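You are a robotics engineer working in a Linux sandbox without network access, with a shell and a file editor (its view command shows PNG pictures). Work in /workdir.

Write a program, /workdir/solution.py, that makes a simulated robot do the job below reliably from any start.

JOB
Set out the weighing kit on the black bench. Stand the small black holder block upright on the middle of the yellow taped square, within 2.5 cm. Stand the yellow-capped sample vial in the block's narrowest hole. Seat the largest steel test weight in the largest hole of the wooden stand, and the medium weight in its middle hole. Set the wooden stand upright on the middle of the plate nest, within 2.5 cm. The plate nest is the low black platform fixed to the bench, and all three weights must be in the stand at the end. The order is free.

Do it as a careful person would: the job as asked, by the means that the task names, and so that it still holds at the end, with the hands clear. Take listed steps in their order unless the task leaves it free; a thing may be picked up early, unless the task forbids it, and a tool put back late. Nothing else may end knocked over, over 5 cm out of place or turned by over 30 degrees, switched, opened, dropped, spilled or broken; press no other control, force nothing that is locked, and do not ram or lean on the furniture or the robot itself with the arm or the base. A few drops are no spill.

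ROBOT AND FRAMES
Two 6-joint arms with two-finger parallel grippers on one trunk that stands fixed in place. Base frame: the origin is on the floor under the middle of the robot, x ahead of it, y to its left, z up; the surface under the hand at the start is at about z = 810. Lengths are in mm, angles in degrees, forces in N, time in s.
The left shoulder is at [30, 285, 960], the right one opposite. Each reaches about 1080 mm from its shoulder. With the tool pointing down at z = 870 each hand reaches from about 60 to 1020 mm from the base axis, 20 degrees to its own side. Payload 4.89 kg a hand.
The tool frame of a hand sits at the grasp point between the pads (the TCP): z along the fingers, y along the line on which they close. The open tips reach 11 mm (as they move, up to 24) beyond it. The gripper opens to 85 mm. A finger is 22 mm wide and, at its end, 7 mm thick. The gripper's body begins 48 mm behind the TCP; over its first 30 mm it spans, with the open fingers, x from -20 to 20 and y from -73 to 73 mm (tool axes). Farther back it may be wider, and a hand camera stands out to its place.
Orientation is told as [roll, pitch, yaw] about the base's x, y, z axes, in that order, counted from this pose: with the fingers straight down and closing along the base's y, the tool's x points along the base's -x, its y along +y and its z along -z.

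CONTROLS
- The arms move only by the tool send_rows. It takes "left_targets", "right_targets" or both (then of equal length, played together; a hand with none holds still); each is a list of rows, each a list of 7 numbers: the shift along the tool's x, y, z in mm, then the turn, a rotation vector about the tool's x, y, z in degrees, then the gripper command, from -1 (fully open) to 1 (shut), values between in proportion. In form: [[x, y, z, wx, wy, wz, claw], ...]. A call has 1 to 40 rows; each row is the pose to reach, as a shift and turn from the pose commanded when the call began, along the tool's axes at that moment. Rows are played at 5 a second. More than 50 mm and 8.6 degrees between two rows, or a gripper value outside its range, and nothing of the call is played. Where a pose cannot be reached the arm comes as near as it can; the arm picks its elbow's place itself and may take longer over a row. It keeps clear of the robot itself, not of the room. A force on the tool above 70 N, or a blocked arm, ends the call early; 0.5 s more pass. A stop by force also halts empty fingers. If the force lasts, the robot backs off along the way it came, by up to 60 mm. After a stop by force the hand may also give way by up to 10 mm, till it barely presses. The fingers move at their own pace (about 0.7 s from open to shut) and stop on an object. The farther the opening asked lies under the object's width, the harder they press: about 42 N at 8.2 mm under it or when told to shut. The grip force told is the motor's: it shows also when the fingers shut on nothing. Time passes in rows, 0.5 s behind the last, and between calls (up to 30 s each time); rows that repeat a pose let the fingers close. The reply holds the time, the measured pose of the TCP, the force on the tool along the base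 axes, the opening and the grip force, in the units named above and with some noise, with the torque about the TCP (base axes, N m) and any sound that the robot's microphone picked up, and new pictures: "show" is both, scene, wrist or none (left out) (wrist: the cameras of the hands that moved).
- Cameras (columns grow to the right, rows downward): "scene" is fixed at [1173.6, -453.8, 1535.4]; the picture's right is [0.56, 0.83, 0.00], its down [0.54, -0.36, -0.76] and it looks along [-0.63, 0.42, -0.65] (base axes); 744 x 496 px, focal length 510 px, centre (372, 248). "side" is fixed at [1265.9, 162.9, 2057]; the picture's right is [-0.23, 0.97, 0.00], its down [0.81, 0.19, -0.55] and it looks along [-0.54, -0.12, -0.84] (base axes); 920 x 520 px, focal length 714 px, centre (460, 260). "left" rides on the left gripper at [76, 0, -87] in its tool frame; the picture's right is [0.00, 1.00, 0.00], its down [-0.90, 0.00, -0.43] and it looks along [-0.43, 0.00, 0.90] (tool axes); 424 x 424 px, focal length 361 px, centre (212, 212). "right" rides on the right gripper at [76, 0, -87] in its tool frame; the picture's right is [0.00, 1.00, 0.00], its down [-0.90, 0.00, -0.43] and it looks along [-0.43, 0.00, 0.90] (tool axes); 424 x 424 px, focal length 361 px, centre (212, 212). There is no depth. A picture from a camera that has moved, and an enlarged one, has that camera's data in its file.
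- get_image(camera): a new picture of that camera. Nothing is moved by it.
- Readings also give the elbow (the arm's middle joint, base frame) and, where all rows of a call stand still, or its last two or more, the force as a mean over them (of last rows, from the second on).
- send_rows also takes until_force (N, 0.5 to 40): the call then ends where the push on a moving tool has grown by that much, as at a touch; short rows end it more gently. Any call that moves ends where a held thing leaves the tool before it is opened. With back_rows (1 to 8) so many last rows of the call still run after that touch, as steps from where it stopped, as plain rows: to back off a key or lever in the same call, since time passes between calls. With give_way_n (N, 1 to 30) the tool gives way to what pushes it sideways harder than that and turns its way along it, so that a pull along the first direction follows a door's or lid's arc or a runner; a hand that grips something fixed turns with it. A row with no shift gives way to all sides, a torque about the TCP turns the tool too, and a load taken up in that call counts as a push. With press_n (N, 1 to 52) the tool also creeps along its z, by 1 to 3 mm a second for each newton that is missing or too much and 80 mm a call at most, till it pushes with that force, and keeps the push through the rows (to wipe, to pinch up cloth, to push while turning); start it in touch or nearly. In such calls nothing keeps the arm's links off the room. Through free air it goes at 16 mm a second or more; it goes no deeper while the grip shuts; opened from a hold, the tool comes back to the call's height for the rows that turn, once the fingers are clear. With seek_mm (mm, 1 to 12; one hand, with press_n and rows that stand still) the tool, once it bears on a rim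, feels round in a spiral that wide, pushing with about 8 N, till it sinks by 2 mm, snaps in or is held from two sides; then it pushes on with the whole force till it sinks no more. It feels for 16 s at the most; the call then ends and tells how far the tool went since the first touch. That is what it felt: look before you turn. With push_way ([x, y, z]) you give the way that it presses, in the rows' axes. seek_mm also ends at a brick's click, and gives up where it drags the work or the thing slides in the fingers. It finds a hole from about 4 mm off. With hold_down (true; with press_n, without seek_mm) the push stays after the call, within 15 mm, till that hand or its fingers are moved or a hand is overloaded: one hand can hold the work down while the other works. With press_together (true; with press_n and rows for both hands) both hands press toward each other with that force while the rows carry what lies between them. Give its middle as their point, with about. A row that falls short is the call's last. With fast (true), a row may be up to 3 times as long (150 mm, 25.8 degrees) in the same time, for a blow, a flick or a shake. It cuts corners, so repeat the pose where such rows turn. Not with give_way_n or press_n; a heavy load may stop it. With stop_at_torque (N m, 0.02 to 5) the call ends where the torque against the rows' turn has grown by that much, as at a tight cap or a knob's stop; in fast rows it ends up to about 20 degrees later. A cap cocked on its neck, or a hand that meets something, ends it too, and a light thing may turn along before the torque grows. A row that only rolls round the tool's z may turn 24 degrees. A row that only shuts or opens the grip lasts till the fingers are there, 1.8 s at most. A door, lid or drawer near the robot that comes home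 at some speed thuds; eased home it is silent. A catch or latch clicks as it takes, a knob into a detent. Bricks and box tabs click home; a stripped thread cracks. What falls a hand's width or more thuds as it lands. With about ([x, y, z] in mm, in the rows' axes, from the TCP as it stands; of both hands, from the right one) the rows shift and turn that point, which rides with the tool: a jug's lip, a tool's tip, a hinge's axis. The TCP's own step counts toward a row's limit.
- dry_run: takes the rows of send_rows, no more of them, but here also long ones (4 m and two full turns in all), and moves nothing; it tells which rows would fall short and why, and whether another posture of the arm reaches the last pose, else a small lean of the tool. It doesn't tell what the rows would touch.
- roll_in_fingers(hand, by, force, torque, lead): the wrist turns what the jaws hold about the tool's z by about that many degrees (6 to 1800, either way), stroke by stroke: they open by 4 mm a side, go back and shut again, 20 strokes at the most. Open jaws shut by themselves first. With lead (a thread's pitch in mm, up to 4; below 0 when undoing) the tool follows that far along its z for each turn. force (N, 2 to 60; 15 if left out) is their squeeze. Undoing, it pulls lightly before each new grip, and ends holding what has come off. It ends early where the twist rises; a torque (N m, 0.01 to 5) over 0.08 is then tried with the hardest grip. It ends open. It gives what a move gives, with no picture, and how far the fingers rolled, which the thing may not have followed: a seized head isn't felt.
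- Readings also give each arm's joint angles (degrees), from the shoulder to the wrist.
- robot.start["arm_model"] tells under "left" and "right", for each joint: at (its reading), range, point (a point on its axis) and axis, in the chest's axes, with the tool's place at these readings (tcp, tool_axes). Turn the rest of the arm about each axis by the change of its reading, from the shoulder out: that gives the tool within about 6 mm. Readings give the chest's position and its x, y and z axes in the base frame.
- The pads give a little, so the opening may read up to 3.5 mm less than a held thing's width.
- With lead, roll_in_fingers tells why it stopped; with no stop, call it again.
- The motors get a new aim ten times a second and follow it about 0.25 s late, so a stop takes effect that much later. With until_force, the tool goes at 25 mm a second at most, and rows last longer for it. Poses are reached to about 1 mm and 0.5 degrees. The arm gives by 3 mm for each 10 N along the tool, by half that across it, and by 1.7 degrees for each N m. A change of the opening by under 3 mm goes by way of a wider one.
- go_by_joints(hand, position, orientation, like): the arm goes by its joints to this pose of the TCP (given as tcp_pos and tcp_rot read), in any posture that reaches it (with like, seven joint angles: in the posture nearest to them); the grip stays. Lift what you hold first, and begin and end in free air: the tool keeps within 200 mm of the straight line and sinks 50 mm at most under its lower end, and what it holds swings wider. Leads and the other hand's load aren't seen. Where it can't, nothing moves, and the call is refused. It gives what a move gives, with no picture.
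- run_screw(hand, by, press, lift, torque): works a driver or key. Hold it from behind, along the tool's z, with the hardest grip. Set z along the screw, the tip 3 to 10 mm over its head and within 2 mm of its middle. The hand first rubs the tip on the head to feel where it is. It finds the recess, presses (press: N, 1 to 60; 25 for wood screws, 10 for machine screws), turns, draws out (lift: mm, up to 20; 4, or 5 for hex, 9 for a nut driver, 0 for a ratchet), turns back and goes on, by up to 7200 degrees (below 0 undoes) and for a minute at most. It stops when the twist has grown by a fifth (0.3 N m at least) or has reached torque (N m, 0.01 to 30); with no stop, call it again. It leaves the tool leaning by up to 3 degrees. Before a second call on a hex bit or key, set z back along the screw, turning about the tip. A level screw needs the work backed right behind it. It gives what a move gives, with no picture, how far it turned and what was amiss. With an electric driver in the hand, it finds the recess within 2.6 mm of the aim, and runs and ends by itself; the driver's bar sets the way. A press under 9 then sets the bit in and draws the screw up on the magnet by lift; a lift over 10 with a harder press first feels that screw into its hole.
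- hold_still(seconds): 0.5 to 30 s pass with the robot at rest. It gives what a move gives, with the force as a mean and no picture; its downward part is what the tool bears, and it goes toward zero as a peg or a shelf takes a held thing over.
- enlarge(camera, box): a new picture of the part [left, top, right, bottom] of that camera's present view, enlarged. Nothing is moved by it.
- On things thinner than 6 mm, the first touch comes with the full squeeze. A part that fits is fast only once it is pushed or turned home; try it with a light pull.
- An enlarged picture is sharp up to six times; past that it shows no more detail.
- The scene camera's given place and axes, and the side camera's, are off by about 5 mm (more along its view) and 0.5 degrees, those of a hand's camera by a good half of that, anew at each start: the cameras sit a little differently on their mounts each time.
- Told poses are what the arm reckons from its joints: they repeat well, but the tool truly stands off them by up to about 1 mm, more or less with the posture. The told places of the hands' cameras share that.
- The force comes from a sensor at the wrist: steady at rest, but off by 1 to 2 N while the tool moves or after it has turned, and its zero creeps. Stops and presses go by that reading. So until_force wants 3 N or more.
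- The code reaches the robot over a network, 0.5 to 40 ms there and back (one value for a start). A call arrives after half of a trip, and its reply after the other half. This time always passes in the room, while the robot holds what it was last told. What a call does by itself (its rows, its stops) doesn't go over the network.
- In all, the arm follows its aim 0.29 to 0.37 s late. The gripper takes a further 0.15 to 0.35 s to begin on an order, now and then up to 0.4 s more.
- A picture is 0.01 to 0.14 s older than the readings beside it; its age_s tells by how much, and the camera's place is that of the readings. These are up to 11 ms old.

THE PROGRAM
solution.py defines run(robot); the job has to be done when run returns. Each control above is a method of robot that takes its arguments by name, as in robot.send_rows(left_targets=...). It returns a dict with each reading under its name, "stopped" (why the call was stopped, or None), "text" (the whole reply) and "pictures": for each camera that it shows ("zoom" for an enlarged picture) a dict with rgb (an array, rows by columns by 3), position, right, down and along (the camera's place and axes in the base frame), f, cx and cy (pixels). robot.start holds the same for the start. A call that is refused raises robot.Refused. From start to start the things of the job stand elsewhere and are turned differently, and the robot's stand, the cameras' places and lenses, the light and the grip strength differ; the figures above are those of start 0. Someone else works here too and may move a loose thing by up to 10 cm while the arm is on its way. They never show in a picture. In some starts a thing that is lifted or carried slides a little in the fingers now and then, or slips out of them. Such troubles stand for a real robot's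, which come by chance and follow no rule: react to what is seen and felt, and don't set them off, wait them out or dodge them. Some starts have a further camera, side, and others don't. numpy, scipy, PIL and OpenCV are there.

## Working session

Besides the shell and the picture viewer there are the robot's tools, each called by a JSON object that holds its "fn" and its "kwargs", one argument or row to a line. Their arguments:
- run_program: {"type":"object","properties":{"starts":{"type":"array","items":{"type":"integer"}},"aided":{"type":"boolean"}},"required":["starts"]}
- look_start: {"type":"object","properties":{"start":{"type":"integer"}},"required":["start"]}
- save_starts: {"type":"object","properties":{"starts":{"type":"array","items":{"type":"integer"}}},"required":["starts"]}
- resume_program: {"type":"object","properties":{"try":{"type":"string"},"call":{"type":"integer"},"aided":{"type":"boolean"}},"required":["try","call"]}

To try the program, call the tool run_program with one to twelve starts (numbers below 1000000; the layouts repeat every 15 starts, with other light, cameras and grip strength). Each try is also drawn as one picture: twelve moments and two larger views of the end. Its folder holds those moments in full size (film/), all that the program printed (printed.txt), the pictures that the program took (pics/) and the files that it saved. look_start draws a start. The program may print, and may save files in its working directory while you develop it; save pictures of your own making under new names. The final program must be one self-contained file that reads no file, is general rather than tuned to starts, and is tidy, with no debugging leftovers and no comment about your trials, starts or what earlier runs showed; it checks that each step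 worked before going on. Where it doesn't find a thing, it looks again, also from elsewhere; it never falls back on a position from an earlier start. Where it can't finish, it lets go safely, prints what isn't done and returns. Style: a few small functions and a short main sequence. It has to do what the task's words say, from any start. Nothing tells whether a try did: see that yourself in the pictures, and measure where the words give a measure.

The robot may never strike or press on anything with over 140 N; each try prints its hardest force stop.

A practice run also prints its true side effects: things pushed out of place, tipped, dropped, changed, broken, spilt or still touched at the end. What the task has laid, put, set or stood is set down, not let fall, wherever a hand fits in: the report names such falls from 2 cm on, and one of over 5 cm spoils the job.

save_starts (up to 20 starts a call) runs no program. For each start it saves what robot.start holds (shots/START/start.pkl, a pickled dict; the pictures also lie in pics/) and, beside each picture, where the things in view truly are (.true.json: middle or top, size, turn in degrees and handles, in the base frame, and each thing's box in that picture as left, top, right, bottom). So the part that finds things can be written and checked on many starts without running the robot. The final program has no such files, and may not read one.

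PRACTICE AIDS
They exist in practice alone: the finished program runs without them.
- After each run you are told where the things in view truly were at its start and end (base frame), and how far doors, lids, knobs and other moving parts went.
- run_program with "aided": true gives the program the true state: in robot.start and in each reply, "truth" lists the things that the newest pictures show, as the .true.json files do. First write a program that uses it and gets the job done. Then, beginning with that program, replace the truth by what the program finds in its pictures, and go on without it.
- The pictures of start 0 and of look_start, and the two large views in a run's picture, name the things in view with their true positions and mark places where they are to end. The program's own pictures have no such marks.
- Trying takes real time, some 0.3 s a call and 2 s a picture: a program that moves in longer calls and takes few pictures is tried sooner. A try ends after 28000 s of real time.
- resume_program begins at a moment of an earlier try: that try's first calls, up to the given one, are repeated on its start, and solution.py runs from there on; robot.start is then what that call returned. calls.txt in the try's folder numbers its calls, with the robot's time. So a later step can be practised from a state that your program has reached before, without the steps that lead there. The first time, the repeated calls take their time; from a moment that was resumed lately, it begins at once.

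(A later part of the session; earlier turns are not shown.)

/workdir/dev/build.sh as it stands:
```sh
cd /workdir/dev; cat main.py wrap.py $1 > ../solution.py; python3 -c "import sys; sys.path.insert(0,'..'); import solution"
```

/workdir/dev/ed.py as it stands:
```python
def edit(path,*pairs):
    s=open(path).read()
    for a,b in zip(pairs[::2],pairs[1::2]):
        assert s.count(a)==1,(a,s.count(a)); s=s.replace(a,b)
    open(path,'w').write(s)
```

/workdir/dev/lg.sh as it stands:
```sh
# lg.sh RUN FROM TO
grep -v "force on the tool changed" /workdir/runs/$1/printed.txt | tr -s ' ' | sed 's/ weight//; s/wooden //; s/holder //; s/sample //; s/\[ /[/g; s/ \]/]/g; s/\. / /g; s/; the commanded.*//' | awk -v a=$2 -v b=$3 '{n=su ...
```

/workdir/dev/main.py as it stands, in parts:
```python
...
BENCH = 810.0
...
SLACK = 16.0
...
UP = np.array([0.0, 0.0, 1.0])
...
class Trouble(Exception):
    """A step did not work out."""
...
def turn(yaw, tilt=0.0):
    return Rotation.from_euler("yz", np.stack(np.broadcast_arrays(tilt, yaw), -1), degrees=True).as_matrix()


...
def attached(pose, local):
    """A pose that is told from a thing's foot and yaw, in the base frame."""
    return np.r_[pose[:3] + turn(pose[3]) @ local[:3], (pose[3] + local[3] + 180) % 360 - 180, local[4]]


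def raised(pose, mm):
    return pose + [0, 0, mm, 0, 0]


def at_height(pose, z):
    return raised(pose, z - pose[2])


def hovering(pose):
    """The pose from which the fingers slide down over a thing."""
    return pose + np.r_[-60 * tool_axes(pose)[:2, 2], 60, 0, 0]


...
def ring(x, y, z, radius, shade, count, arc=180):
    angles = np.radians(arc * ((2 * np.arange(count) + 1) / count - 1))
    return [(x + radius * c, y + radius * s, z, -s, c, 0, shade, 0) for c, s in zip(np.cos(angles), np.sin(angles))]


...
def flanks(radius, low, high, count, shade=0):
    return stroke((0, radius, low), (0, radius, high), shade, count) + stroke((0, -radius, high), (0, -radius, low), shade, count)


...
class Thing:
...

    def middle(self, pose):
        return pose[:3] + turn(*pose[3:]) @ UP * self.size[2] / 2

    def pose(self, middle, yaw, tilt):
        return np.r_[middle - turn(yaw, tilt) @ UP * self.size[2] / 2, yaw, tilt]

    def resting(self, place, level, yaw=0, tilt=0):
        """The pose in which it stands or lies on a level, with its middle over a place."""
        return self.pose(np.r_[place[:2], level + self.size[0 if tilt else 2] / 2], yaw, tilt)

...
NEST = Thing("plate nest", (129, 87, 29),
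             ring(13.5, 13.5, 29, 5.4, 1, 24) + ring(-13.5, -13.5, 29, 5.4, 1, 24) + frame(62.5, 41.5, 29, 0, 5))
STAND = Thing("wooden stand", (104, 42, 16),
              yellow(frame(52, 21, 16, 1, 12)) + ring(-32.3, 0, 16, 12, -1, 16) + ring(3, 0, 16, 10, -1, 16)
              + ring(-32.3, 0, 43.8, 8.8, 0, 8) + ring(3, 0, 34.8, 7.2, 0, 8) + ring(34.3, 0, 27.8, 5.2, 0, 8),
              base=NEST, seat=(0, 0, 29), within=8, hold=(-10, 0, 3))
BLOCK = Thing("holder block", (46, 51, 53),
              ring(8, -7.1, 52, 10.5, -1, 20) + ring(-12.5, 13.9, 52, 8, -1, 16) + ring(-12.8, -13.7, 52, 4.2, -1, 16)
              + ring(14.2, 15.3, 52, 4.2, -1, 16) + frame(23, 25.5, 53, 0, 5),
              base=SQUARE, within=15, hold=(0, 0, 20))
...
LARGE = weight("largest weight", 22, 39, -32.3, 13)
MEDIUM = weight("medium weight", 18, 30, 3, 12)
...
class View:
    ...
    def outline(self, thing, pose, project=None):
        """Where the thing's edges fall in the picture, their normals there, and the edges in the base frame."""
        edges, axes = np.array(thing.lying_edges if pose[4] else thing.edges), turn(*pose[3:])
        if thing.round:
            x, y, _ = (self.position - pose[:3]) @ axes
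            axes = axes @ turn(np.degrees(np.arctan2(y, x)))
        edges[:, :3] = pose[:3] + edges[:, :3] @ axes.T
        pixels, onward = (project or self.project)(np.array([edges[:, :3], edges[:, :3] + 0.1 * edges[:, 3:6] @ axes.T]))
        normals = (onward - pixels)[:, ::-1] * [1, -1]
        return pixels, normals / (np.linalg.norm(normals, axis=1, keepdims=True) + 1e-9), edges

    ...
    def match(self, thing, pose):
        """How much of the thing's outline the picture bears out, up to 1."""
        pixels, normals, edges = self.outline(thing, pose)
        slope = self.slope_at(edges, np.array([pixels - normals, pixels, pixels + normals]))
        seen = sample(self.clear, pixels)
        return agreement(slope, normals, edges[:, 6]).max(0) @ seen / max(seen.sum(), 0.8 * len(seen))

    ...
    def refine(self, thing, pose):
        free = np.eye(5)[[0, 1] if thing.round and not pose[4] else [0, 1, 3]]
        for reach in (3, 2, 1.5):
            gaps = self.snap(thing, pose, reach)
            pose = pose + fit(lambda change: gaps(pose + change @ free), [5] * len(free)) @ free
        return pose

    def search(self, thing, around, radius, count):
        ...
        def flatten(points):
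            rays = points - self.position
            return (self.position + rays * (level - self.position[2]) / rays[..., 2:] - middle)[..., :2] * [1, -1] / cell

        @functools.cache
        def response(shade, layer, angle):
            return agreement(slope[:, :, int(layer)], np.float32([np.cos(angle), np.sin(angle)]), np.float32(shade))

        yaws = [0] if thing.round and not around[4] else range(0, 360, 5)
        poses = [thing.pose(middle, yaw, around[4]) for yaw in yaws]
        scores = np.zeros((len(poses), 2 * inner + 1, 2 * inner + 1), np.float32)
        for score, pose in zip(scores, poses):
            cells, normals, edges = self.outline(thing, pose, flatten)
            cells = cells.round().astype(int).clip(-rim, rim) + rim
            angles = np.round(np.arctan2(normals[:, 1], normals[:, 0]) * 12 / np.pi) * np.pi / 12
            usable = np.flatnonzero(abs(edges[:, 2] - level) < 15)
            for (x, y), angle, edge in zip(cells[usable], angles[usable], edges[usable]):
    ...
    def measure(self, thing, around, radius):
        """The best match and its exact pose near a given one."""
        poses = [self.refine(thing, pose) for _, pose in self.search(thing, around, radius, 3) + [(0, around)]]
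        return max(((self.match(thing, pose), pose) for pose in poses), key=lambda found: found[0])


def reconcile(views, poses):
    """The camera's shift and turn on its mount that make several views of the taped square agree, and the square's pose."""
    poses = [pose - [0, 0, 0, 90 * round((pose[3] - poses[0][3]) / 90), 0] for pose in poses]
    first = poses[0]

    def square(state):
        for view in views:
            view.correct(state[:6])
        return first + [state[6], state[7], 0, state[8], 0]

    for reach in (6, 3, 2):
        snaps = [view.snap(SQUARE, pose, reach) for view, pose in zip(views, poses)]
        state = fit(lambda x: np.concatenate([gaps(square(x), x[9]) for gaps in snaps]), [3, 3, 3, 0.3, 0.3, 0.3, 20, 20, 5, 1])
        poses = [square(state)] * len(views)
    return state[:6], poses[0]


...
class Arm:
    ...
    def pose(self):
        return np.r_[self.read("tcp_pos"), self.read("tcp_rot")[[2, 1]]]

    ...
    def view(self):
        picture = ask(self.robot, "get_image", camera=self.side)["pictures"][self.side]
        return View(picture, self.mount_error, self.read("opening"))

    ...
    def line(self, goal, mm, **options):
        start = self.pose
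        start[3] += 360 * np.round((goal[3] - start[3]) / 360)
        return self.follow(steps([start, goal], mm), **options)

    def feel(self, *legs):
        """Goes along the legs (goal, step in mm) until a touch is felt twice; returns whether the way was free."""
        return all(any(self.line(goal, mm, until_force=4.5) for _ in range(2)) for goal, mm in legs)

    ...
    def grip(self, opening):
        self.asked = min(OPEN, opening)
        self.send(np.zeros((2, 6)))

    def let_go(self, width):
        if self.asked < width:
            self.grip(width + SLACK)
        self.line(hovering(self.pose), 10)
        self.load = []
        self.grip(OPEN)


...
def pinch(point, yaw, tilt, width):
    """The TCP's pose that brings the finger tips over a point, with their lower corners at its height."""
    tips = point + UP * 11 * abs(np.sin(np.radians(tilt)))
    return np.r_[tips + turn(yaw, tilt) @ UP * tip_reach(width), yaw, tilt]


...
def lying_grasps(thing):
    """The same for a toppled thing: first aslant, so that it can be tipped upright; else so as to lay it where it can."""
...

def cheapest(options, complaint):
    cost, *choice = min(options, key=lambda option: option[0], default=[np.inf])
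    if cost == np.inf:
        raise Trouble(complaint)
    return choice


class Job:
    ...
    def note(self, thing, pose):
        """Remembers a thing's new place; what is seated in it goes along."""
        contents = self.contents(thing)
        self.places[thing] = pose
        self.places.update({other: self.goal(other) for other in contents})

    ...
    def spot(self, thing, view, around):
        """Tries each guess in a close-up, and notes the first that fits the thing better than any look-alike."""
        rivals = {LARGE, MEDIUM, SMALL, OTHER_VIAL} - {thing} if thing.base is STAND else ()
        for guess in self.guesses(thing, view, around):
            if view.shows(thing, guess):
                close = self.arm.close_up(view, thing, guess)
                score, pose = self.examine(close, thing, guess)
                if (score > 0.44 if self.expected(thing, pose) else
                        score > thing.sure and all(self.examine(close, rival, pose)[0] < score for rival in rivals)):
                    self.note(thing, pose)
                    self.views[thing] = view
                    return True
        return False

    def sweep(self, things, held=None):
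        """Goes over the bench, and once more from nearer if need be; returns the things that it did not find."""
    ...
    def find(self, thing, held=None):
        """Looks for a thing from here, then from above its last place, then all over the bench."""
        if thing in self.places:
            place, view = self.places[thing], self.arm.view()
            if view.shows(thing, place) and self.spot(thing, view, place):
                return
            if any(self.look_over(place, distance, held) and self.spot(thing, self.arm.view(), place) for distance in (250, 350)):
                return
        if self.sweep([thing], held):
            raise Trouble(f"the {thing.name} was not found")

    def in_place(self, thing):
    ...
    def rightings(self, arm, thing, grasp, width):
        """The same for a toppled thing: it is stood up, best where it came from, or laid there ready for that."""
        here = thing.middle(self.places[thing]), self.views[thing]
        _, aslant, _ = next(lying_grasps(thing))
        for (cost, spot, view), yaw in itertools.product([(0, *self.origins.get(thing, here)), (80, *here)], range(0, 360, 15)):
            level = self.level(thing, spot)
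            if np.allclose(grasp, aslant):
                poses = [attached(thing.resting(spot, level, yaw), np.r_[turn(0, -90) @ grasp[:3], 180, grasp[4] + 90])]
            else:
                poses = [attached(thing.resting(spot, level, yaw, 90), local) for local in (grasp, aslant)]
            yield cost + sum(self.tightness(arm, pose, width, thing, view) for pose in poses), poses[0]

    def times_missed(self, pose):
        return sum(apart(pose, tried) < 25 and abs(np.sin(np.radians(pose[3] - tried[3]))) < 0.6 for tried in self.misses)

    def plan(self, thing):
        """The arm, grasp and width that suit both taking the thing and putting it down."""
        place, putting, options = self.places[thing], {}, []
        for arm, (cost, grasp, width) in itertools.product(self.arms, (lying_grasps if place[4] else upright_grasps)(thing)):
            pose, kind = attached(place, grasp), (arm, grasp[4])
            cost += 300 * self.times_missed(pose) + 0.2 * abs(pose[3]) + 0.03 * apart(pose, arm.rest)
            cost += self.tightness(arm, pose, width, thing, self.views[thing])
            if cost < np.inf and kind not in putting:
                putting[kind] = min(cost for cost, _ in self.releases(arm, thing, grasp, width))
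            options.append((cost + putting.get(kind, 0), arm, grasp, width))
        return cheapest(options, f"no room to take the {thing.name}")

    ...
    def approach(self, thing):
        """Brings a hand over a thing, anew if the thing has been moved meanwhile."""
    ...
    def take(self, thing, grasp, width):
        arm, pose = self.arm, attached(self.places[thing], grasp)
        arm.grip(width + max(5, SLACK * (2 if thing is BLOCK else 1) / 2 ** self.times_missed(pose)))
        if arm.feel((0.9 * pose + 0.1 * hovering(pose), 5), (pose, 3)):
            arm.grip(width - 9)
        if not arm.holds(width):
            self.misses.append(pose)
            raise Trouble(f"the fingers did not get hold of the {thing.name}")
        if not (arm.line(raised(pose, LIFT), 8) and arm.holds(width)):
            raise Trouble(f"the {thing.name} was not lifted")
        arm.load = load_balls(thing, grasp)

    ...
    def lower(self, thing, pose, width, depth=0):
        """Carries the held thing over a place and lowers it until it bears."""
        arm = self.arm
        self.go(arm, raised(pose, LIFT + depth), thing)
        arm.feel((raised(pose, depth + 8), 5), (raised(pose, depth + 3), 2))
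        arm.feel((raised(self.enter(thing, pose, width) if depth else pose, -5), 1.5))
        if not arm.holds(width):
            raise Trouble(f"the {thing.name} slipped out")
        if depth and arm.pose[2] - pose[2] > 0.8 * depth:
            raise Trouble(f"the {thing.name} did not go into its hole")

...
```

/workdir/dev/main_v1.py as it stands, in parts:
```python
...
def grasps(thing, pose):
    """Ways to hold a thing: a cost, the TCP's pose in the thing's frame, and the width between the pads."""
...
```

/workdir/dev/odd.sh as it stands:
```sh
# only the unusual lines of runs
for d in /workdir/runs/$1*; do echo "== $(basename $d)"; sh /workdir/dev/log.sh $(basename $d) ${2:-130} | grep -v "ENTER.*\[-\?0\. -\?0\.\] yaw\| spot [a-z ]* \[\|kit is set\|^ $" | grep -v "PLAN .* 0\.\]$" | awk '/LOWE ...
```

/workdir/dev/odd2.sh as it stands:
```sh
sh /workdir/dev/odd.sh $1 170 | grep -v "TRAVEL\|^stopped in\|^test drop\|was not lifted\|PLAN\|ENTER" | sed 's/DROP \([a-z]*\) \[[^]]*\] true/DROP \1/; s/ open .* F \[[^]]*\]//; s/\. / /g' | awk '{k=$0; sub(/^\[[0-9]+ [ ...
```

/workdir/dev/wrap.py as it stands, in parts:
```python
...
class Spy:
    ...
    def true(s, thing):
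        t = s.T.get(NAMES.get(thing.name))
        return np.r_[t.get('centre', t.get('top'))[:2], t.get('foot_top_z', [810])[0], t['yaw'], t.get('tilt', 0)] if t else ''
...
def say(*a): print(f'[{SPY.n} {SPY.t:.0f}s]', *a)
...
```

```bash
cd /workdir/dev; cat > e.py <<'E'
from ed import edit
edit('main.py',
'''    def middle(self, pose):
        return pose[:3] + turn(*pose[3:]) @ UP * self.size[2] / 2
''','''    def edges_at(self, tilt):
        """The edges that show when it stands, lies or is upended."""
        if tilt == 180:
            radius, shoulder = self.size[0] / 2, 0.74 * self.size[2]
            return ring(0, 0, 0.3, radius, -1, 32) + ring(0, 0, shoulder, radius, 0, 6, 60) + flanks(radius, 0, shoulder, 5)
        return self.lying_edges if tilt else self.edges

    def middle(self, pose):
        return pose[:3] + turn(*pose[3:]) @ UP * self.size[2] / 2
''',
'self.size[0 if tilt else 2] / 2], yaw, tilt)','self.size[0 if tilt == 90 else 2] / 2], yaw, tilt)',
'np.array(thing.lying_edges if pose[4] else thing.edges)','np.array(thing.edges_at(pose[4]))',
'[0, 1] if thing.round and not pose[4] else','[0, 1] if thing.round and pose[4] != 90 else',
'yaws = [0] if thing.round and not around[4] else','yaws = [0] if thing.round and around[4] != 90 else',
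'''def reconcile(''','''def way_up(view, thing, pose):
    """A standing weight's pose, turned over if it clearly stands on its head."""
    score, upended = view.measure(thing, thing.pose(thing.middle(pose), 0, 180), 8)
    return upended if score > view.match(thing, pose) + 0.17 else pose


def reconcile(''',
'''def cheapest(''','''def upended_grasps(thing):
    """The same for a thing on its head: from the side, so that it can be laid down."""
    width = thing.size[0]
    yield 0, tipped(pinch([15, 0, 2 - width / 2], 0, -35, width), 90), width


def tipped(grasp, angle):
    """A grasp along a thing's x after the thing has been tilted by an angle."""
    return np.r_[turn(0, angle) @ grasp[:3], grasp[3], grasp[4] + (-angle if grasp[3] else angle)]


def cheapest(''',
'''                    self.note(thing, pose)
                    self.views[thing] = view
''','''                    self.note(thing, way_up(close, thing, pose) if rivals and self.origins and pose[2] == BENCH else pose)
                    self.views[thing] = view
''',
'''        if self.sweep([thing], held):
            raise''','''        if self.sweep([thing], held):
            self.places.pop(thing, None)
            raise''',
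'''        _, aslant, _ = next(lying_grasps(thing))
''','''        grasp, (_, aslant, _) = tipped(grasp, 90 - self.places[thing][4]), next(lying_grasps(thing))
''',
'np.r_[turn(0, -90) @ grasp[:3], 180, grasp[4] + 90])]','tipped(grasp, -90))]',
'''        for arm, (cost, grasp, width) in itertools.product(self.arms, (lying_grasps if place[4] else upright_grasps)(thing)):
''','''        grasps = {0: upright_grasps, 90: lying_grasps, 180: upended_grasps}[place[4]]
        for arm, (cost, grasp, width) in itertools.product(self.arms, grasps(thing)):
''',
'''        arm.grip(width + max(5, SLACK * (2 if thing is BLOCK else 1) / 2 ** self.times_missed(pose)))
        if arm.feel((0.9 * pose + 0.1 * hovering(pose), 5), (pose, 3)):
            arm.grip(width - 9)
''','''        missed = self.times_missed(pose)
        arm.grip(width + max(5, SLACK * (2 if thing is BLOCK else 1) / 2**missed))
        free = arm.feel((0.9 * pose + 0.1 * hovering(pose), 5), (pose, 3))
        if not free and missed and arm.pose[2] - pose[2] < 15:  # it may rest on low labware
            free = arm.line(raised(arm.pose, 3), 3)
        if free:
            arm.grip(width - 9)
''',
'if depth else pose, -5), 1.5))','if depth else pose, -5 if depth else -20), 1.5))',
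'base=NEST, seat=(0, 0, 29), within=8','base=NEST, seat=(0, 0, 29), sure=0.4, within=8',
)
E
python e.py; cat > stage.py <<'E'

# ======== recovery test: stages an upended weight and a stand on the microplate
STAGE = {}
_transfer = Job.transfer
def transfer(j, t):
    k = STAGE[t] = STAGE.get(t, 0) + 1
    rng = np.random.default_rng(int(abs(j.places[t][0]) * 1000))
    which = STAGE.setdefault('which', [LARGE, MEDIUM][rng.integers(2)])
    p = j.places[t]
    if t is which and k <= 2:
        j.places[t] = t.pose(t.middle(p), p[3] + 180, 180 if k == 1 else 90)
        stays = Job.stays; Job.stays = lambda *a, **k: True
        try: _transfer(j, t)
        finally: Job.stays = stays; say('STAGED', t.name, SPY.true(t))
        return
    if t is STAND and k == 1:
        grasp, width = j.approach(t); j.take(t, grasp, width); j.moves += 1
        c = SPY.T['microplate lid']['centre']; dy = rng.choice([0, -40, -75, -90])
        spot = np.r_[c[0], c[1] + dy, BENCH + 15, p[3] + rng.uniform(-20, 20), 0]
        j.lower(t, attached(spot, grasp), width); j.note(t, at_height(spot, BENCH)); j.arm.let_go(width)
        say('STAGED', t.name, dy, SPY.true(t))
        raise Trouble('staged')
    _transfer(j, t)
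Job.transfer = transfer
E
sh build.sh stage.py
```

```text
(no output)
```

{"fn": "run_program", "kwargs": {
  "starts": [45,46,47,48,49,50],
  "aided": true
}}

```text
start 45: the program ran to its end; ended at 563 s after 419 calls; force stops 0; side effects: none; picture: runs/026_start45/film.png
truly, at the start (base frame, mm): vial holder block middle [918.0, -108.0, 836.0], turned 175.0 degrees; yellow taped square top [492.0, -60.0, 810.0], turned -90.0 degrees; sample vial middle [503.0, -148.0, 833.0], turned -126.0 degrees; holder block narrow hole top [929.0, -123.0, 835.0], turned 175.0 degrees; hundred gram test weight middle [427.0, -66.0, 829.0], turned 64.0 degrees; 100 gram hole of the stand top [244.0, 50.0, 816.0], turned -90.0 degrees; fifty gram test weight middle [266.0, 254.0, 825.0], turned -52.0 degrees; 50 gram hole of the stand top [244.0, 15.0, 816.0], turned -90.0 degrees; test weight stand middle [244.0, 18.0, 818.0], turned -90.0 degrees; plate nest top [735.0, 103.0, 839.0], turned -90.0 degrees; emergency stop middle [731.0, 415.0, 899.0], slid to 0.0 (shut 0.0, open 6.0); clamp valve middle [655.0, 418.0, 862.0], turned to 0.0 degrees (shut 0.0, open 90.0); air pump switch middle [655.0, 478.0, 862.0], turned to 0.0 degrees (shut 0.0, open 90.0); glass vial middle [851.0, 113.0, 962.0], turned -60.0 degrees; front clamp jaw middle [830.0, 113.0, 925.0], slid to -1.1 (shut -1.0, open 3.0); rear clamp jaw middle [873.0, 113.0, 925.0], slid to -1.1 (shut -1.0, open 3.0)
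truly, at the end (base frame, mm): vial holder block middle [492.0, -59.0, 836.0], turned 135.0 degrees; yellow taped square top [492.0, -60.0, 810.0], turned -90.0 degrees; sample vial middle [492.0, -77.0, 858.0], turned -125.0 degrees; holder block narrow hole top [491.0, -77.0, 835.0], turned 135.0 degrees; hundred gram test weight middle [737.0, 134.0, 864.0], turned 166.0 degrees; 100 gram hole of the stand top [737.0, 134.0, 845.0], turned -91.0 degrees; fifty gram test weight middle [737.0, 99.0, 860.0], turned -147.0 degrees; 50 gram hole of the stand top [736.0, 99.0, 845.0], turned -91.0 degrees; test weight stand middle [736.0, 102.0, 847.0], turned -91.0 degrees; plate nest top [735.0, 103.0, 839.0], turned -90.0 degrees
truly, parts that move: emergency stop slides from 0 (shut) to 6 (open) mm: 0 at the start, 0 to 0 on the way, 0 at the end; clamp valve turns from 0 (shut) to 90 (open) degrees: 0 at the start, 0 to 0 on the way, 0 at the end; air pump switch turns from 0 (shut) to 90 (open) degrees: 0 at the start, 0 to 0 on the way, 0 at the end; front clamp jaw slides from -1 (shut) to 3 (open) mm: -1.1 at the start, -1.1 to -1.1 on the way, -1.1 at the end; rear clamp jaw slides from -1 (shut) to 3 (open) mm: -1.1 at the start, -1.1 to -1.1 on the way, -1.1 at the end

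start 46: the program ran to its end; ended at 670 s after 441 calls; force stops 0; side effects: none; picture: runs/026_start46/film.png
truly, at the start (base frame, mm): vial holder block middle [864.0, -151.0, 836.0], turned 40.0 degrees; yellow taped square top [492.0, -10.0, 810.0], turned -90.0 degrees; sample vial middle [499.0, -196.0, 833.0], turned -36.0 degrees; holder block narrow hole top [846.0, -149.0, 835.0], turned 40.0 degrees; hundred gram test weight middle [425.0, -70.0, 829.0], turned -21.0 degrees; 100 gram hole of the stand top [272.0, 24.0, 816.0], turned -90.0 degrees; fifty gram test weight middle [351.0, 152.0, 825.0], turned 88.0 degrees; 50 gram hole of the stand top [272.0, -11.0, 816.0], turned -90.0 degrees; test weight stand middle [272.0, -8.0, 818.0], turned -90.0 degrees; plate nest top [735.0, 153.0, 839.0], turned -90.0 degrees; sample vial middle [535.0, 291.0, 836.0], turned -71.0 degrees; glass vial middle [851.0, 163.0, 962.0], turned -60.0 degrees; sample vial middle [535.0, 331.0, 836.0], turned -102.0 degrees; front clamp jaw middle [830.0, 163.0, 925.0], slid to -1.1 (shut -1.0, open 3.0); vial rack middle [505.0, 281.0, 824.0], turned -90.0 degrees; sample vial middle [475.0, 331.0, 836.0], turned -104.0 degrees
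truly, at the end (base frame, mm): vial holder block middle [493.0, -11.0, 836.0], turned 30.0 degrees; yellow taped square top [492.0, -10.0, 810.0], turned -90.0 degrees; sample vial middle [476.0, -5.0, 858.0], turned -34.0 degrees; holder block narrow hole top [476.0, -5.0, 835.0], turned 30.0 degrees; hundred gram test weight middle [738.0, 183.0, 864.0], turned 95.0 degrees; 100 gram hole of the stand top [737.0, 184.0, 845.0], turned -90.0 degrees; fifty gram test weight middle [738.0, 149.0, 860.0], turned -170.0 degrees; 50 gram hole of the stand top [737.0, 149.0, 845.0], turned -90.0 degrees; test weight stand middle [737.0, 152.0, 847.0], turned -90.0 degrees; plate nest top [735.0, 153.0, 839.0], turned -90.0 degrees
truly, parts that move: front clamp jaw slides from -1 (shut) to 3 (open) mm: -1.1 at the start, -1.1 to -1.1 on the way, -1.1 at the end; rear clamp jaw slides from -1 (shut) to 3 (open) mm: -1.1 at the start, -1.1 to -1.1 on the way, -1.1 at the end; emergency stop slides from 0 (shut) to 6 (open) mm: 0 at the start, 0 to 0 on the way, 0 at the end

start 47: the program ran to its end; ended at 1272 s after 1400 calls; force stops 0; side effects: none; picture: runs/026_start47/film.png
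truly, at the start (base frame, mm): vial holder block middle [819.0, 8.0, 836.0], turned -56.0 degrees; yellow taped square top [492.0, 40.0, 810.0], turned -90.0 degrees; sample vial middle [284.0, -244.0, 833.0], turned 163.0 degrees; holder block narrow hole top [823.0, 26.0, 835.0], turned -56.0 degrees; hundred gram test weight middle [429.0, -1.0, 829.0], turned 160.0 degrees; 100 gram hole of the stand top [253.0, 97.0, 816.0], turned -90.0 degrees; fifty gram test weight middle [262.0, 246.0, 825.0], turned 141.0 degrees; 50 gram hole of the stand top [253.0, 62.0, 816.0], turned -90.0 degrees; test weight stand middle [253.0, 65.0, 818.0], turned -90.0 degrees; plate nest top [735.0, 203.0, 839.0], turned -90.0 degrees; microplate lid middle [437.0, 190.0, 823.0], turned -90.0 degrees; sample vial middle [480.0, 370.0, 836.0], turned -71.0 degrees; microplate middle [437.0, 190.0, 817.0], turned -90.0 degrees; vial rack middle [450.0, 360.0, 824.0], turned -90.0 degrees; sample vial middle [480.0, 410.0, 836.0], turned -102.0 degrees; sample vial middle [420.0, 410.0, 836.0], turned -104.0 degrees
truly, at the end (base frame, mm): 
truly, parts that move: front clamp jaw slides from -1 (shut) to 3 (open) mm: -1.1 at the start, -1.1 to -1.1 on the way, -1.1 at the end; rear clamp jaw slides from -1 (shut) to 3 (open) mm: -1.1 at the start, -1.1 to -1.1 on the way, -1.1 at the end; emergency stop slides from 0 (shut) to 6 (open) mm: 0 at the start, 0 to 0 on the way, 0 at the end

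start 48: the program ran to its end; ended at 995 s after 936 calls; force stops 0; side effects: none; picture: runs/026_start48/film.png
truly, at the start (base frame, mm): vial holder block middle [787.0, -50.0, 836.0], turned -167.0 degrees; yellow taped square top [492.0, 40.0, 810.0], turned -90.0 degrees; sample vial middle [452.0, -78.0, 833.0], turned -65.0 degrees; holder block narrow hole top [802.0, -60.0, 835.0], turned -167.0 degrees; hundred gram test weight middle [317.0, -164.0, 829.0], turned -162.0 degrees; 100 gram hole of the stand top [279.0, 19.0, 816.0], turned -90.0 degrees; fifty gram test weight middle [258.0, 205.0, 825.0], turned -62.0 degrees; 50 gram hole of the stand top [279.0, -16.0, 816.0], turned -90.0 degrees; test weight stand middle [279.0, -13.0, 818.0], turned -90.0 degrees; plate nest top [735.0, 203.0, 839.0], turned -90.0 degrees; microplate lid middle [408.0, 190.0, 823.0], turned -90.0 degrees; microplate middle [408.0, 190.0, 817.0], turned -90.0 degrees; sample vial middle [451.0, 370.0, 836.0], turned -71.0 degrees; twenty gram test weight middle [279.0, -47.0, 827.0], turned -90.0 degrees; vial rack middle [421.0, 360.0, 824.0], turned -90.0 degrees; sample vial middle [451.0, 410.0, 836.0], turned -102.0 degrees
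truly, at the end (base frame, mm): vial holder block middle [492.0, 40.0, 836.0], turned -166.0 degrees; yellow taped square top [492.0, 40.0, 810.0], turned -90.0 degrees; sample vial middle [508.0, 30.0, 858.0], turned 26.0 degrees; holder block narrow hole top [508.0, 31.0, 835.0], turned -166.0 degrees; hundred gram test weight middle [737.0, 234.0, 864.0], turned 171.0 degrees; 100 gram hole of the stand top [737.0, 235.0, 845.0], turned -91.0 degrees; fifty gram test weight middle [737.0, 200.0, 860.0], turned 32.0 degrees; 50 gram hole of the stand top [736.0, 200.0, 845.0], turned -91.0 degrees; test weight stand middle [736.0, 203.0, 847.0], turned -91.0 degrees; plate nest top [735.0, 203.0, 839.0], turned -90.0 degrees
truly, parts that move: front clamp jaw slides from -1 (shut) to 3 (open) mm: -1.1 at the start, -1.1 to -1.1 on the way, -1.1 at the end; rear clamp jaw slides from -1 (shut) to 3 (open) mm: -1.1 at the start, -1.1 to -1.1 on the way, -1.1 at the end; emergency stop slides from 0 (shut) to 6 (open) mm: 0 at the start, 0 to 0 on the way, 0 at the end

start 49: the program ran to its end; ended at 1218 s after 1400 calls; force stops 0; side effects: none; picture: runs/026_start49/film.png
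truly, at the start (base frame, mm): vial holder block middle [944.0, -114.0, 836.0], turned 139.0 degrees; yellow taped square top [492.0, 90.0, 810.0], turned -90.0 degrees; sample vial middle [448.0, -286.0, 833.0], turned -127.0 degrees; holder block narrow hole top [944.0, -133.0, 835.0], turned 139.0 degrees; hundred gram test weight middle [372.0, -2.0, 829.0], turned -79.0 degrees; 100 gram hole of the stand top [314.0, 117.0, 816.0], turned -90.0 degrees; fifty gram test weight middle [228.0, 175.0, 825.0], turned -32.0 degrees; 50 gram hole of the stand top [314.0, 82.0, 816.0], turned -90.0 degrees; test weight stand middle [314.0, 85.0, 818.0], turned -90.0 degrees; plate nest top [735.0, 253.0, 839.0], turned -90.0 degrees; emergency stop middle [731.0, 565.0, 899.0], slid to 0.0 (shut 0.0, open 6.0); glass vial middle [851.0, 263.0, 962.0], turned -60.0 degrees; front clamp jaw middle [830.0, 263.0, 925.0], slid to -1.1 (shut -1.0, open 3.0); clamp valve middle [655.0, 568.0, 862.0], turned to 0.0 degrees (shut 0.0, open 90.0); rear clamp jaw middle [873.0, 263.0, 925.0], slid to -1.1 (shut -1.0, open 3.0); air pump switch middle [655.0, 628.0, 862.0], turned to 0.0 degrees (shut 0.0, open 90.0)
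truly, at the end (base frame, mm): vial holder block middle [492.0, 89.0, 836.0], turned 135.0 degrees; yellow taped square top [492.0, 90.0, 810.0], turned -90.0 degrees; sample vial middle [491.0, 70.0, 858.0], turned -125.0 degrees; holder block narrow hole top [491.0, 70.0, 835.0], turned 135.0 degrees; hundred gram test weight middle [414.0, 222.0, 851.0], turned 11.0 degrees; 100 gram hole of the stand top [415.0, 227.0, 832.0], turned -90.0 degrees; fifty gram test weight middle [415.0, 189.0, 840.0], turned -112.0 degrees; 50 gram hole of the stand top [415.0, 193.0, 825.0], turned -90.0 degrees; test weight stand middle [415.0, 196.0, 828.0], turned -90.0 degrees; plate nest top [735.0, 253.0, 839.0], turned -90.0 degrees; microplate lid middle [413.0, 266.0, 831.0], turned -87.0 degrees; twenty gram test weight middle [415.0, 159.0, 830.0], turned -90.0 degrees; microplate middle [413.0, 287.0, 817.0], turned -89.0 degrees; vial rack middle [425.0, 416.0, 824.0], turned -92.0 degrees; sample vial middle [456.0, 425.0, 836.0], turned -73.0 degrees; sample vial middle [456.0, 464.0, 836.0], turned -104.0 degrees
truly, parts that move: emergency stop slides from 0 (shut) to 6 (open) mm: 0 at the start, 0 to 0 on the way, 0 at the end; front clamp jaw slides from -1 (shut) to 3 (open) mm: -1.1 at the start, -1.1 to -1.1 on the way, -1.1 at the end; clamp valve turns from 0 (shut) to 90 (open) degrees: 0 at the start, 0 to 0 on the way, 0 at the end; rear clamp jaw slides from -1 (shut) to 3 (open) mm: -1.1 at the start, -1.1 to -1.1 on the way, -1.1 at the end; air pump switch turns from 0 (shut) to 90 (open) degrees: 0 at the start, 0 to 0 on the way, 0 at the end; balance calibrate key slides from 0 (shut) to 2 (open) mm: -0 at the start, -0 to -0 on the way, -0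 at the end; balance tare key slides from 0 (shut) to 2 (open) mm: -0 at the start, -0 to -0 on the way, -0 at the end

start 50: the program ran to its end; ended at 1148 s after 1400 calls; force stops 0; side effects: weight tipped; weight was pushed out of place; picture: runs/026_start50/film.png
truly, at the start (base frame, mm): vial holder block middle [1027.0, 44.0, 836.0], turned 147.0 degrees; yellow taped square top [492.0, 190.0, 810.0], turned -90.0 degrees; sample vial middle [498.0, -83.0, 833.0], turned -51.0 degrees; holder block narrow hole top [1030.0, 26.0, 835.0], turned 147.0 degrees; hundred gram test weight middle [497.0, -20.0, 829.0], turned -157.0 degrees; 100 gram hole of the stand top [368.0, 180.0, 816.0], turned -90.0 degrees; fifty gram test weight middle [329.0, 228.0, 825.0], turned -17.0 degrees; 50 gram hole of the stand top [368.0, 145.0, 816.0], turned -90.0 degrees; test weight stand middle [368.0, 148.0, 818.0], turned -90.0 degrees; plate nest top [735.0, 353.0, 839.0], turned -90.0 degrees; sample vial middle [535.0, 494.0, 836.0], turned -71.0 degrees; sample vial middle [535.0, 534.0, 836.0], turned -102.0 degrees; vial rack middle [505.0, 484.0, 824.0], turned -90.0 degrees; glass vial middle [851.0, 363.0, 962.0], turned -60.0 degrees; front clamp jaw middle [830.0, 363.0, 925.0], slid to -1.1 (shut -1.0, open 3.0); microplate lid middle [492.0, 314.0, 823.0], turned -90.0 degrees
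truly, at the end (base frame, mm): vial holder block middle [675.0, 139.0, 836.0], turned 139.0 degrees; yellow taped square top [492.0, 190.0, 810.0], turned -90.0 degrees; sample vial middle [498.0, -83.0, 833.0], turned -51.0 degrees; holder block narrow hole top [676.0, 121.0, 835.0], turned 139.0 degrees; hundred gram test weight middle [496.0, 303.0, 852.0], turned -65.0 degrees; 100 gram hole of the stand top [496.0, 308.0, 833.0], turned -89.0 degrees; fifty gram test weight middle [496.0, 269.0, 840.0], turned 166.0 degrees; 50 gram hole of the stand top [496.0, 274.0, 826.0], turned -89.0 degrees; test weight stand middle [496.0, 276.0, 828.0], turned -89.0 degrees; plate nest top [735.0, 353.0, 839.0], turned -90.0 degrees; microplate lid middle [498.0, 346.0, 832.0], turned -90.0 degrees; twenty gram test weight middle [494.0, 236.0, 834.0], turned -70.0 degrees; microplate middle [498.0, 363.0, 817.0], turned -91.0 degrees; vial rack middle [505.0, 490.0, 824.0], turned -91.0 degrees; sample vial middle [535.0, 500.0, 836.0], turned -72.0 degrees; sample vial middle [475.0, 540.0, 836.0], turned -103.0 degrees
truly, parts that move: front clamp jaw slides from -1 (shut) to 3 (open) mm: -1.1 at the start, -1.1 to -1.1 on the way, -1.1 at the end; rear clamp jaw slides from -1 (shut) to 3 (open) mm: -1.1 at the start, -1.1 to -1.1 on the way, -1.1 at the end; emergency stop slides from 0 (shut) to 6 (open) mm: 0 at the start, 0 to 0 on the way, 0 at the end; balance calibrate key slides from 0 (shut) to 2 (open) mm: -0 at the start, -0 to -0 on the way, -0 at the end; balance tare key slides from 0 (shut) to 2 (open) mm: -0 at the start, -0 to -0 on the way, -0 at the end; balance power key slides from 0 (shut) to 2 (open) mm: -0 at the start, -0 to -0 on the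 way, -0 at the end
```

```bash
cd /workdir; rm -rf runs/*/pics; sh dev/odd2.sh 026 | cut -c1-110 | head -120
```

```text
== 026_start45
[82 135s] STAGED largest [428 -66 807 164 90.]
[100 181s] STAGED largest [429 -64 810 -172 180.]
[109 190s] spot largest NO true [429 -64 810 -172 180.]
[207 326s] STAGED stand -75 [358 15 825 -94 0.]
staged
[211 326s] spot stand NO true [358 15 825 -94 0.]
[223 329s] spot largest NO true [360 49 831 168 178.]
[254 348s] spot stand NO true [358 15 825 -94 0.]
the fingers did not get hold of the small
[300 412s] stop: stopped in row 8 (right hand): the held thing left the tool
[332 446s] LOWERED stand off [-0.1 -0.6 6.4] true [736 102 839 -91 0.]
== 026_start46
[90 144s] STAGED largest [419 -69 809 1 90.]
[109 192s] STAGED largest [420 -71 810 81 180.]
[116 198s] spot largest NO true [420 -71 810 81 180.]
[166 272s] stop: stopped in row 9 (left hand): the held thing left the tool
[213 334s] stop: stopped in row 10 (left hand): the held thing left the tool
[237 371s] LOWERED largest off [-0 0.1 7.5] true [423 -69 806 156 116.]
[336 537s] stop: stopped in row 15 (left hand): the held thing left the tool
== 026_start47
[81 128s] STAGED largest [427 -2 808 14 90.]
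[100 177s] STAGED largest [428 -3 810 -62 179.]
[107 188s] spot largest NO true [428 -3 810 -62 179.]
the largest does not keep its place
[144 227s] spot largest NO true [428 -3 810 -62 179.]
the largest does not keep its place
[180 258s] spot largest NO true [428 -3 810 -62 179.]
the largest does not keep its place
[212 286s] spot largest NO true [428 -3 810 -62 179.]
the largest does not keep its place
[244 315s] spot largest NO true [428 -3 810 -62 179.]
the largest does not keep its place
[280 347s] spot largest NO true [428 -3 810 -62 179.]
the largest does not keep its place
[313 374s] spot largest NO true [428 -3 810 -62 179.]
the largest does not keep its place
[357 414s] spot largest NO true [428 -3 810 -62 179.]
the largest does not keep its place
[402 470s] stop: stopped in row 10 (left hand): the held thing left the tool
the medium slipped out
[438 540s] stop: stopped in row 12 (left hand): the held thing left the tool
[477 610s] stop: stopped in row 13 (left hand): the held thing left the tool
[477 610s] THUD
[534 691s] STAGED stand -75 [253 65 810 -90 0.]
staged
[538 691s] spot stand NO true [253 65 810 -90 0.]
the stand does not keep its place
[605 724s] spot stand NO true [253 65 810 -90 0.]
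the stand does not keep its place
[655 748s] spot stand NO true [253 65 810 -90 0.]
the stand does not keep its place
[707 772s] spot stand NO true [253 65 810 -90 0.]
the stand does not keep its place
[750 792s] spot medium NO true [262 246 810 141 0.]
[764 800s] spot stand NO true [253 65 810 -90 0.]
the stand does not keep its place
[814 824s] spot stand NO true [253 65 810 -90 0.]
the stand does not keep its place
[864 848s] spot stand NO true [253 65 810 -90 0.]
the stand does not keep its place
[914 873s] spot stand NO true [253 65 810 -90 0.]
the stand does not keep its place
[964 897s] spot stand NO true [253 65 810 -90 0.]
the stand does not keep its place
[1009 918s] spot medium NO true [262 246 810 141 0.]
[1034 953s] LOWERED block off [0.4 -0.7 17.4] true [819 8 810 -56 0.]
[1053 983s] LOWERED block off [0.1 -0.7 14.8] true [819 8 810 -56 0.]
[1067 1003s] stop: stopped in row 10 (left hand): the held thing left the tool
[1086 1033s] LOWERED block off [0.7 -0.6 15.] true [819 8 810 -56 0.]
[1130 1097s] spot largest NO true [428 -3 810 -62 179.]
the largest does not keep its place
[1167 1127s] spot largest NO true [428 -3 810 -62 179.]
the largest does not keep its place
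no room to take the largest
[1226 1164s] spot medium NO true [262 246 810 141 0.]
the fingers did not get hold of the small
[1259 1202s] spot stand NO true [253 65 810 -90 0.]
the stand does not keep its place
[1321 1232s] spot stand NO true [253 65 810 -90 0.]
the stand does not keep its place
[1371 1255s] spot stand NO true [253 65 810 -90 0.]
CRASH Traceback (most recent call last):
 File "solution.py", line 976, in run
 try: _run(SPY)
 ~~~~^^^^^
 File "solution.py", line 920, in run
 left = [thing for thing in KIT if not job.set_out(thing)]
 ~~~~~~~~~~~^^^^^^^
 File "solution.py", line 899, in set_out
 set_down = attempt(self.transfer, thing)
 File "solution.py", line 48, in attempt
 step(*arguments)
 ~~~~^^^^^^^^^^^^
 File "solution.py", line 1002, in transfer
 _transfer(j, t)
 ~~~~~~~~~^^^^^^
 File "solution.py", line 872, in transfer
 grasp, width = self.approach(thing)
 ~~~~~~~~~~~~~^^^^^^^
 File "solution.py", line 813, in approach
 if self.stays(thing):
 ~~~~~~~~~~^^^^^^^
 File "solution.py", line 800, in stays
 self.find(thing, held)
 ~~~~~~~~~^^^^^^^^^^^^^
 File "solution.py", line 733, in find
 place, view = self.places[thing], self.arm.view()
 ~~~~~~~~~~~~~^^
 File "solution.py", line 955, in g
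 r = f(self, *a, **k); report(self, r, *a, **k); return r
 File "solution.py", line 479, in view
 picture = ask(self.robot, "get_image", camera=self.side)["pictures"][self.side]
 ~~~^^^^^^^^^^^^^^^^^^^^^^^^^^^^^^^^^^^^^^^^^^^
 File "solution.py", line 40, in ask
 return getattr(robot, control)(**arguments)
 ~~~~~~~~~~~~~~~~~~~~~~~^^^^^^^^^^^^^
 File "solution.py", line 946, in call
 r = a(**k); s.n += 1; s.see(r); assert s.n < 1400
 ^^^^^^^^^^
```

```bash
cd /workdir; sh dev/lg.sh 026_start47 100 122; echo; sh dev/lg.sh 026_start45 100 135 | head -50; grep -h STAGED runs/026_start{48,49,50}/printed.txt | tr -s ' '
```

```text
[100 177s] STAGED largest [428 -3 810 -62 179.]
[102 177s] pic 49 largest 0.66 [427.3 1.9 810 0 0.]
[102 177s] pic 49 small 0.34 [422 4.6 810 0 0.]
[102 177s] pic 49 other vial 0.54 [428.2 -10.9 810 0 0.]
[102 177s] pic 49 medium 0.44 [427.7 -0.7 810 0 0.]
[102 177s] spot largest [427.3 1.9 810 0 0.] true [428 -3 810 -62 179.]
[102 177s] PLAN largest left [427.3 1.9 847.4 0 0.] [0 0 37.4 0 0.]
[106 188s] pic 51 largest 0.53 [431.9 -4.4 810 0 0.]
[107 188s] pic 52 largest 0.53 [431.9 -4.5 810 0 0.]
[107 188s] spot largest NO true [428 -3 810 -62 179.]
[110 190s] pic 54 largest 0.56 [428.2 -3.8 810 0 0.]
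[111 190s] pic 55 largest 0.15 [408.6 92.8 810 0 0.]
[111 190s] spot largest NO true [428 -3 810 -62 179.]
[114 193s] pic 57 largest 0.65 [428.5 -3.4 810 0 0.]
[114 193s] pic 57 small 0.27 [433.7 -17.2 810 0 0.]
[114 193s] pic 57 other vial 0.36 [427.8 -7.4 810 0 0.]
[114 193s] pic 57 medium 0.33 [426.7 -3.1 810 0 0.]
[114 193s] spot largest [428.5 -3.4 810 0 0.] true [428 -3 810 -62 179.]
[114 193s] PLAN largest right [428.5 -3.4 847.4 15 0.] [0 0 37.4 15 0.]
[118 204s] pic 59 largest 0.52 [432.3 -1.4 810 0 0.]
[118 204s] spot largest NO true [428 -3 810 -62 179.]
[121 206s] pic 61 largest 0.60 [428.7 -2.6 810 0 0.]
[121 206s] pic 61 small 0.41 [425.1 0.7 810 0 0.]
[121 206s] pic 61 other vial 0.43 [428.4 -6.8 810 0 0.]
[121 206s] pic 61 medium 0.35 [427 -3.7 810 0 0.]
[121 206s] spot largest [428.7 -2.6 810 0 0.] true [428 -3 810 -62 179.]
[121 206s] PLAN largest right [428.7 -2.6 847.4 15 0.] [0 0 37.4 15 0.]

[100 181s] STAGED largest [429 -64 810 -172 180.]
[102 181s] pic 49 largest 0.67 [427.8 -67.2 810 0 0.]
[102 181s] pic 49 small 0.26 [431 -54.1 810 0 0.]
[102 181s] pic 49 other vial 0.39 [432.3 -63.2 810 0 0.]
[102 181s] pic 49 medium 0.28 [429.3 -72.6 810 0 0.]
[102 181s] spot largest [427.8 -67.2 810 0 0.] true [429 -64 810 -172 180.]
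[102 181s] PLAN largest right [427.8 -67.2 847.4 0 0.] [0 0 37.4 0 0.]
[105 186s] pic 51 largest 0.59 [432.9 -62.8 810 0 0.]
[105 186s] pic 51 small 0.34 [436.2 -67.5 810 0 0.]
[105 186s] pic 51 other vial 0.27 [421.9 -60.7 810 0 0.]
[105 186s] pic 51 medium 0.29 [437.5 -65.4 810 0 0.]
[105 186s] spot largest [432.9 -62.8 810 0 0.] true [429 -64 810 -172 180.]
[105 186s] PLAN largest right [432.9 -62.8 847.4 45 0.] [0 0 37.4 45 0.]
[108 190s] pic 53 largest 0.57 [431.6 -60.2 810 0 0.]
[109 190s] pic 54 largest 0.57 [431.7 -60.3 810 0 0.]
[109 190s] spot largest NO true [429 -64 810 -172 180.]
[112 193s] pic 56 largest 0.54 [429.4 -62.5 810 0 0.]
[113 193s] pic 57 largest 0.27 [500.7 -149.4 810 0 0.]
[114 193s] pic 58 largest 0.16 [446.9 -98.5 810 0 0.]
[114 193s] spot largest NO true [429 -64 810 -172 180.]
[117 196s] pic 60 largest 0.60 [429.5 -62.3 810 0 0.]
[117 196s] pic 60 small 0.36 [431.9 -66.3 810 0 0.]
[117 196s] pic 60 other vial 0.37 [428.9 -67.4 810 0 0.]
[117 196s] pic 60 medium 0.39 [427.2 -61.8 810 0 0.]
[117 196s] spot largest [429.5 -62.3 810 0 0.] true [429 -64 810 -172 180.]
[117 196s] PLAN largest right [429.5 -62.3 847.4 0 0.] [0 0 37.4 0 0.]
[120 200s] pic 62 largest 0.55 [433 -62.8 810 0 0.]
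[120 200s] spot largest NO true [429 -64 810 -172 180.]
[123 202s] pic 64 largest 0.60 [429.8 -62.6 810 0 0.]
[123 202s] pic 64 small 0.37 [428.4 -57.9 810 0 0.]
[123 202s] pic 64 other vial 0.38 [427.3 -58.6 810 0 0.]
[123 202s] pic 64 medium 0.36 [427.7 -62.4 810 0 0.]
[123 202s] spot largest [429.8 -62.6 810 0 0.] true [429 -64 810 -172 180.]
[123 202s] PLAN largest right [429.8 -62.6 847.4 -75 0.] [0 0 37.4 285 0.]
[126 207s] pic 66 largest 0.73 [429.9 -66.3 810 0 0.]
[126 207s] pic 66 small 0.28 [433.5 -72.2 810 0 0.]
[126 207s] pic 66 other vial 0.43 [431.2 -58.6 810 0 0.]
[126 207s] pic 66 medium 0.48 [434.1 -69.6 810 0 0.]
[126 207s] spot largest [429.9 -66.3 810 0 0.] true [429 -64 810 -172 180.]
[128 211s] grip 38.0 38.4 [430.3 -66.1 907.9 -75.2 -0.3]
[131 217s] grip 13 21.6 [429.8 -66.2 847.1 -75.2 0.3]
[135 222s] pic 68 stand 0.84 [244.1 19.3 810 269.9 0.]
[135 222s] spot stand [244.1 19.3 810 269.9 0.] true [244 18 810 -90 0.]
[67 96s] STAGED largest weight [ 317. -164. 810. -162. 0.]
[84 138s] STAGED largest weight [ 314. -167. 806. -90. 90.]
[90 132s] STAGED medium weight [228. 175. 810. -32. 0.]
[103 163s] STAGED medium weight [211. 106. 810. -22. 0.]
[160 242s] STAGED wooden stand -40 [412. 201. 825. -86. 0.]
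[91 134s] STAGED medium weight [329. 228. 810. -17. 0.]
[111 179s] STAGED medium weight [ 330. 229. 810. -107. 0.]
[162 253s] STAGED wooden stand -40 [492. 274. 825. -85. 0.]
```

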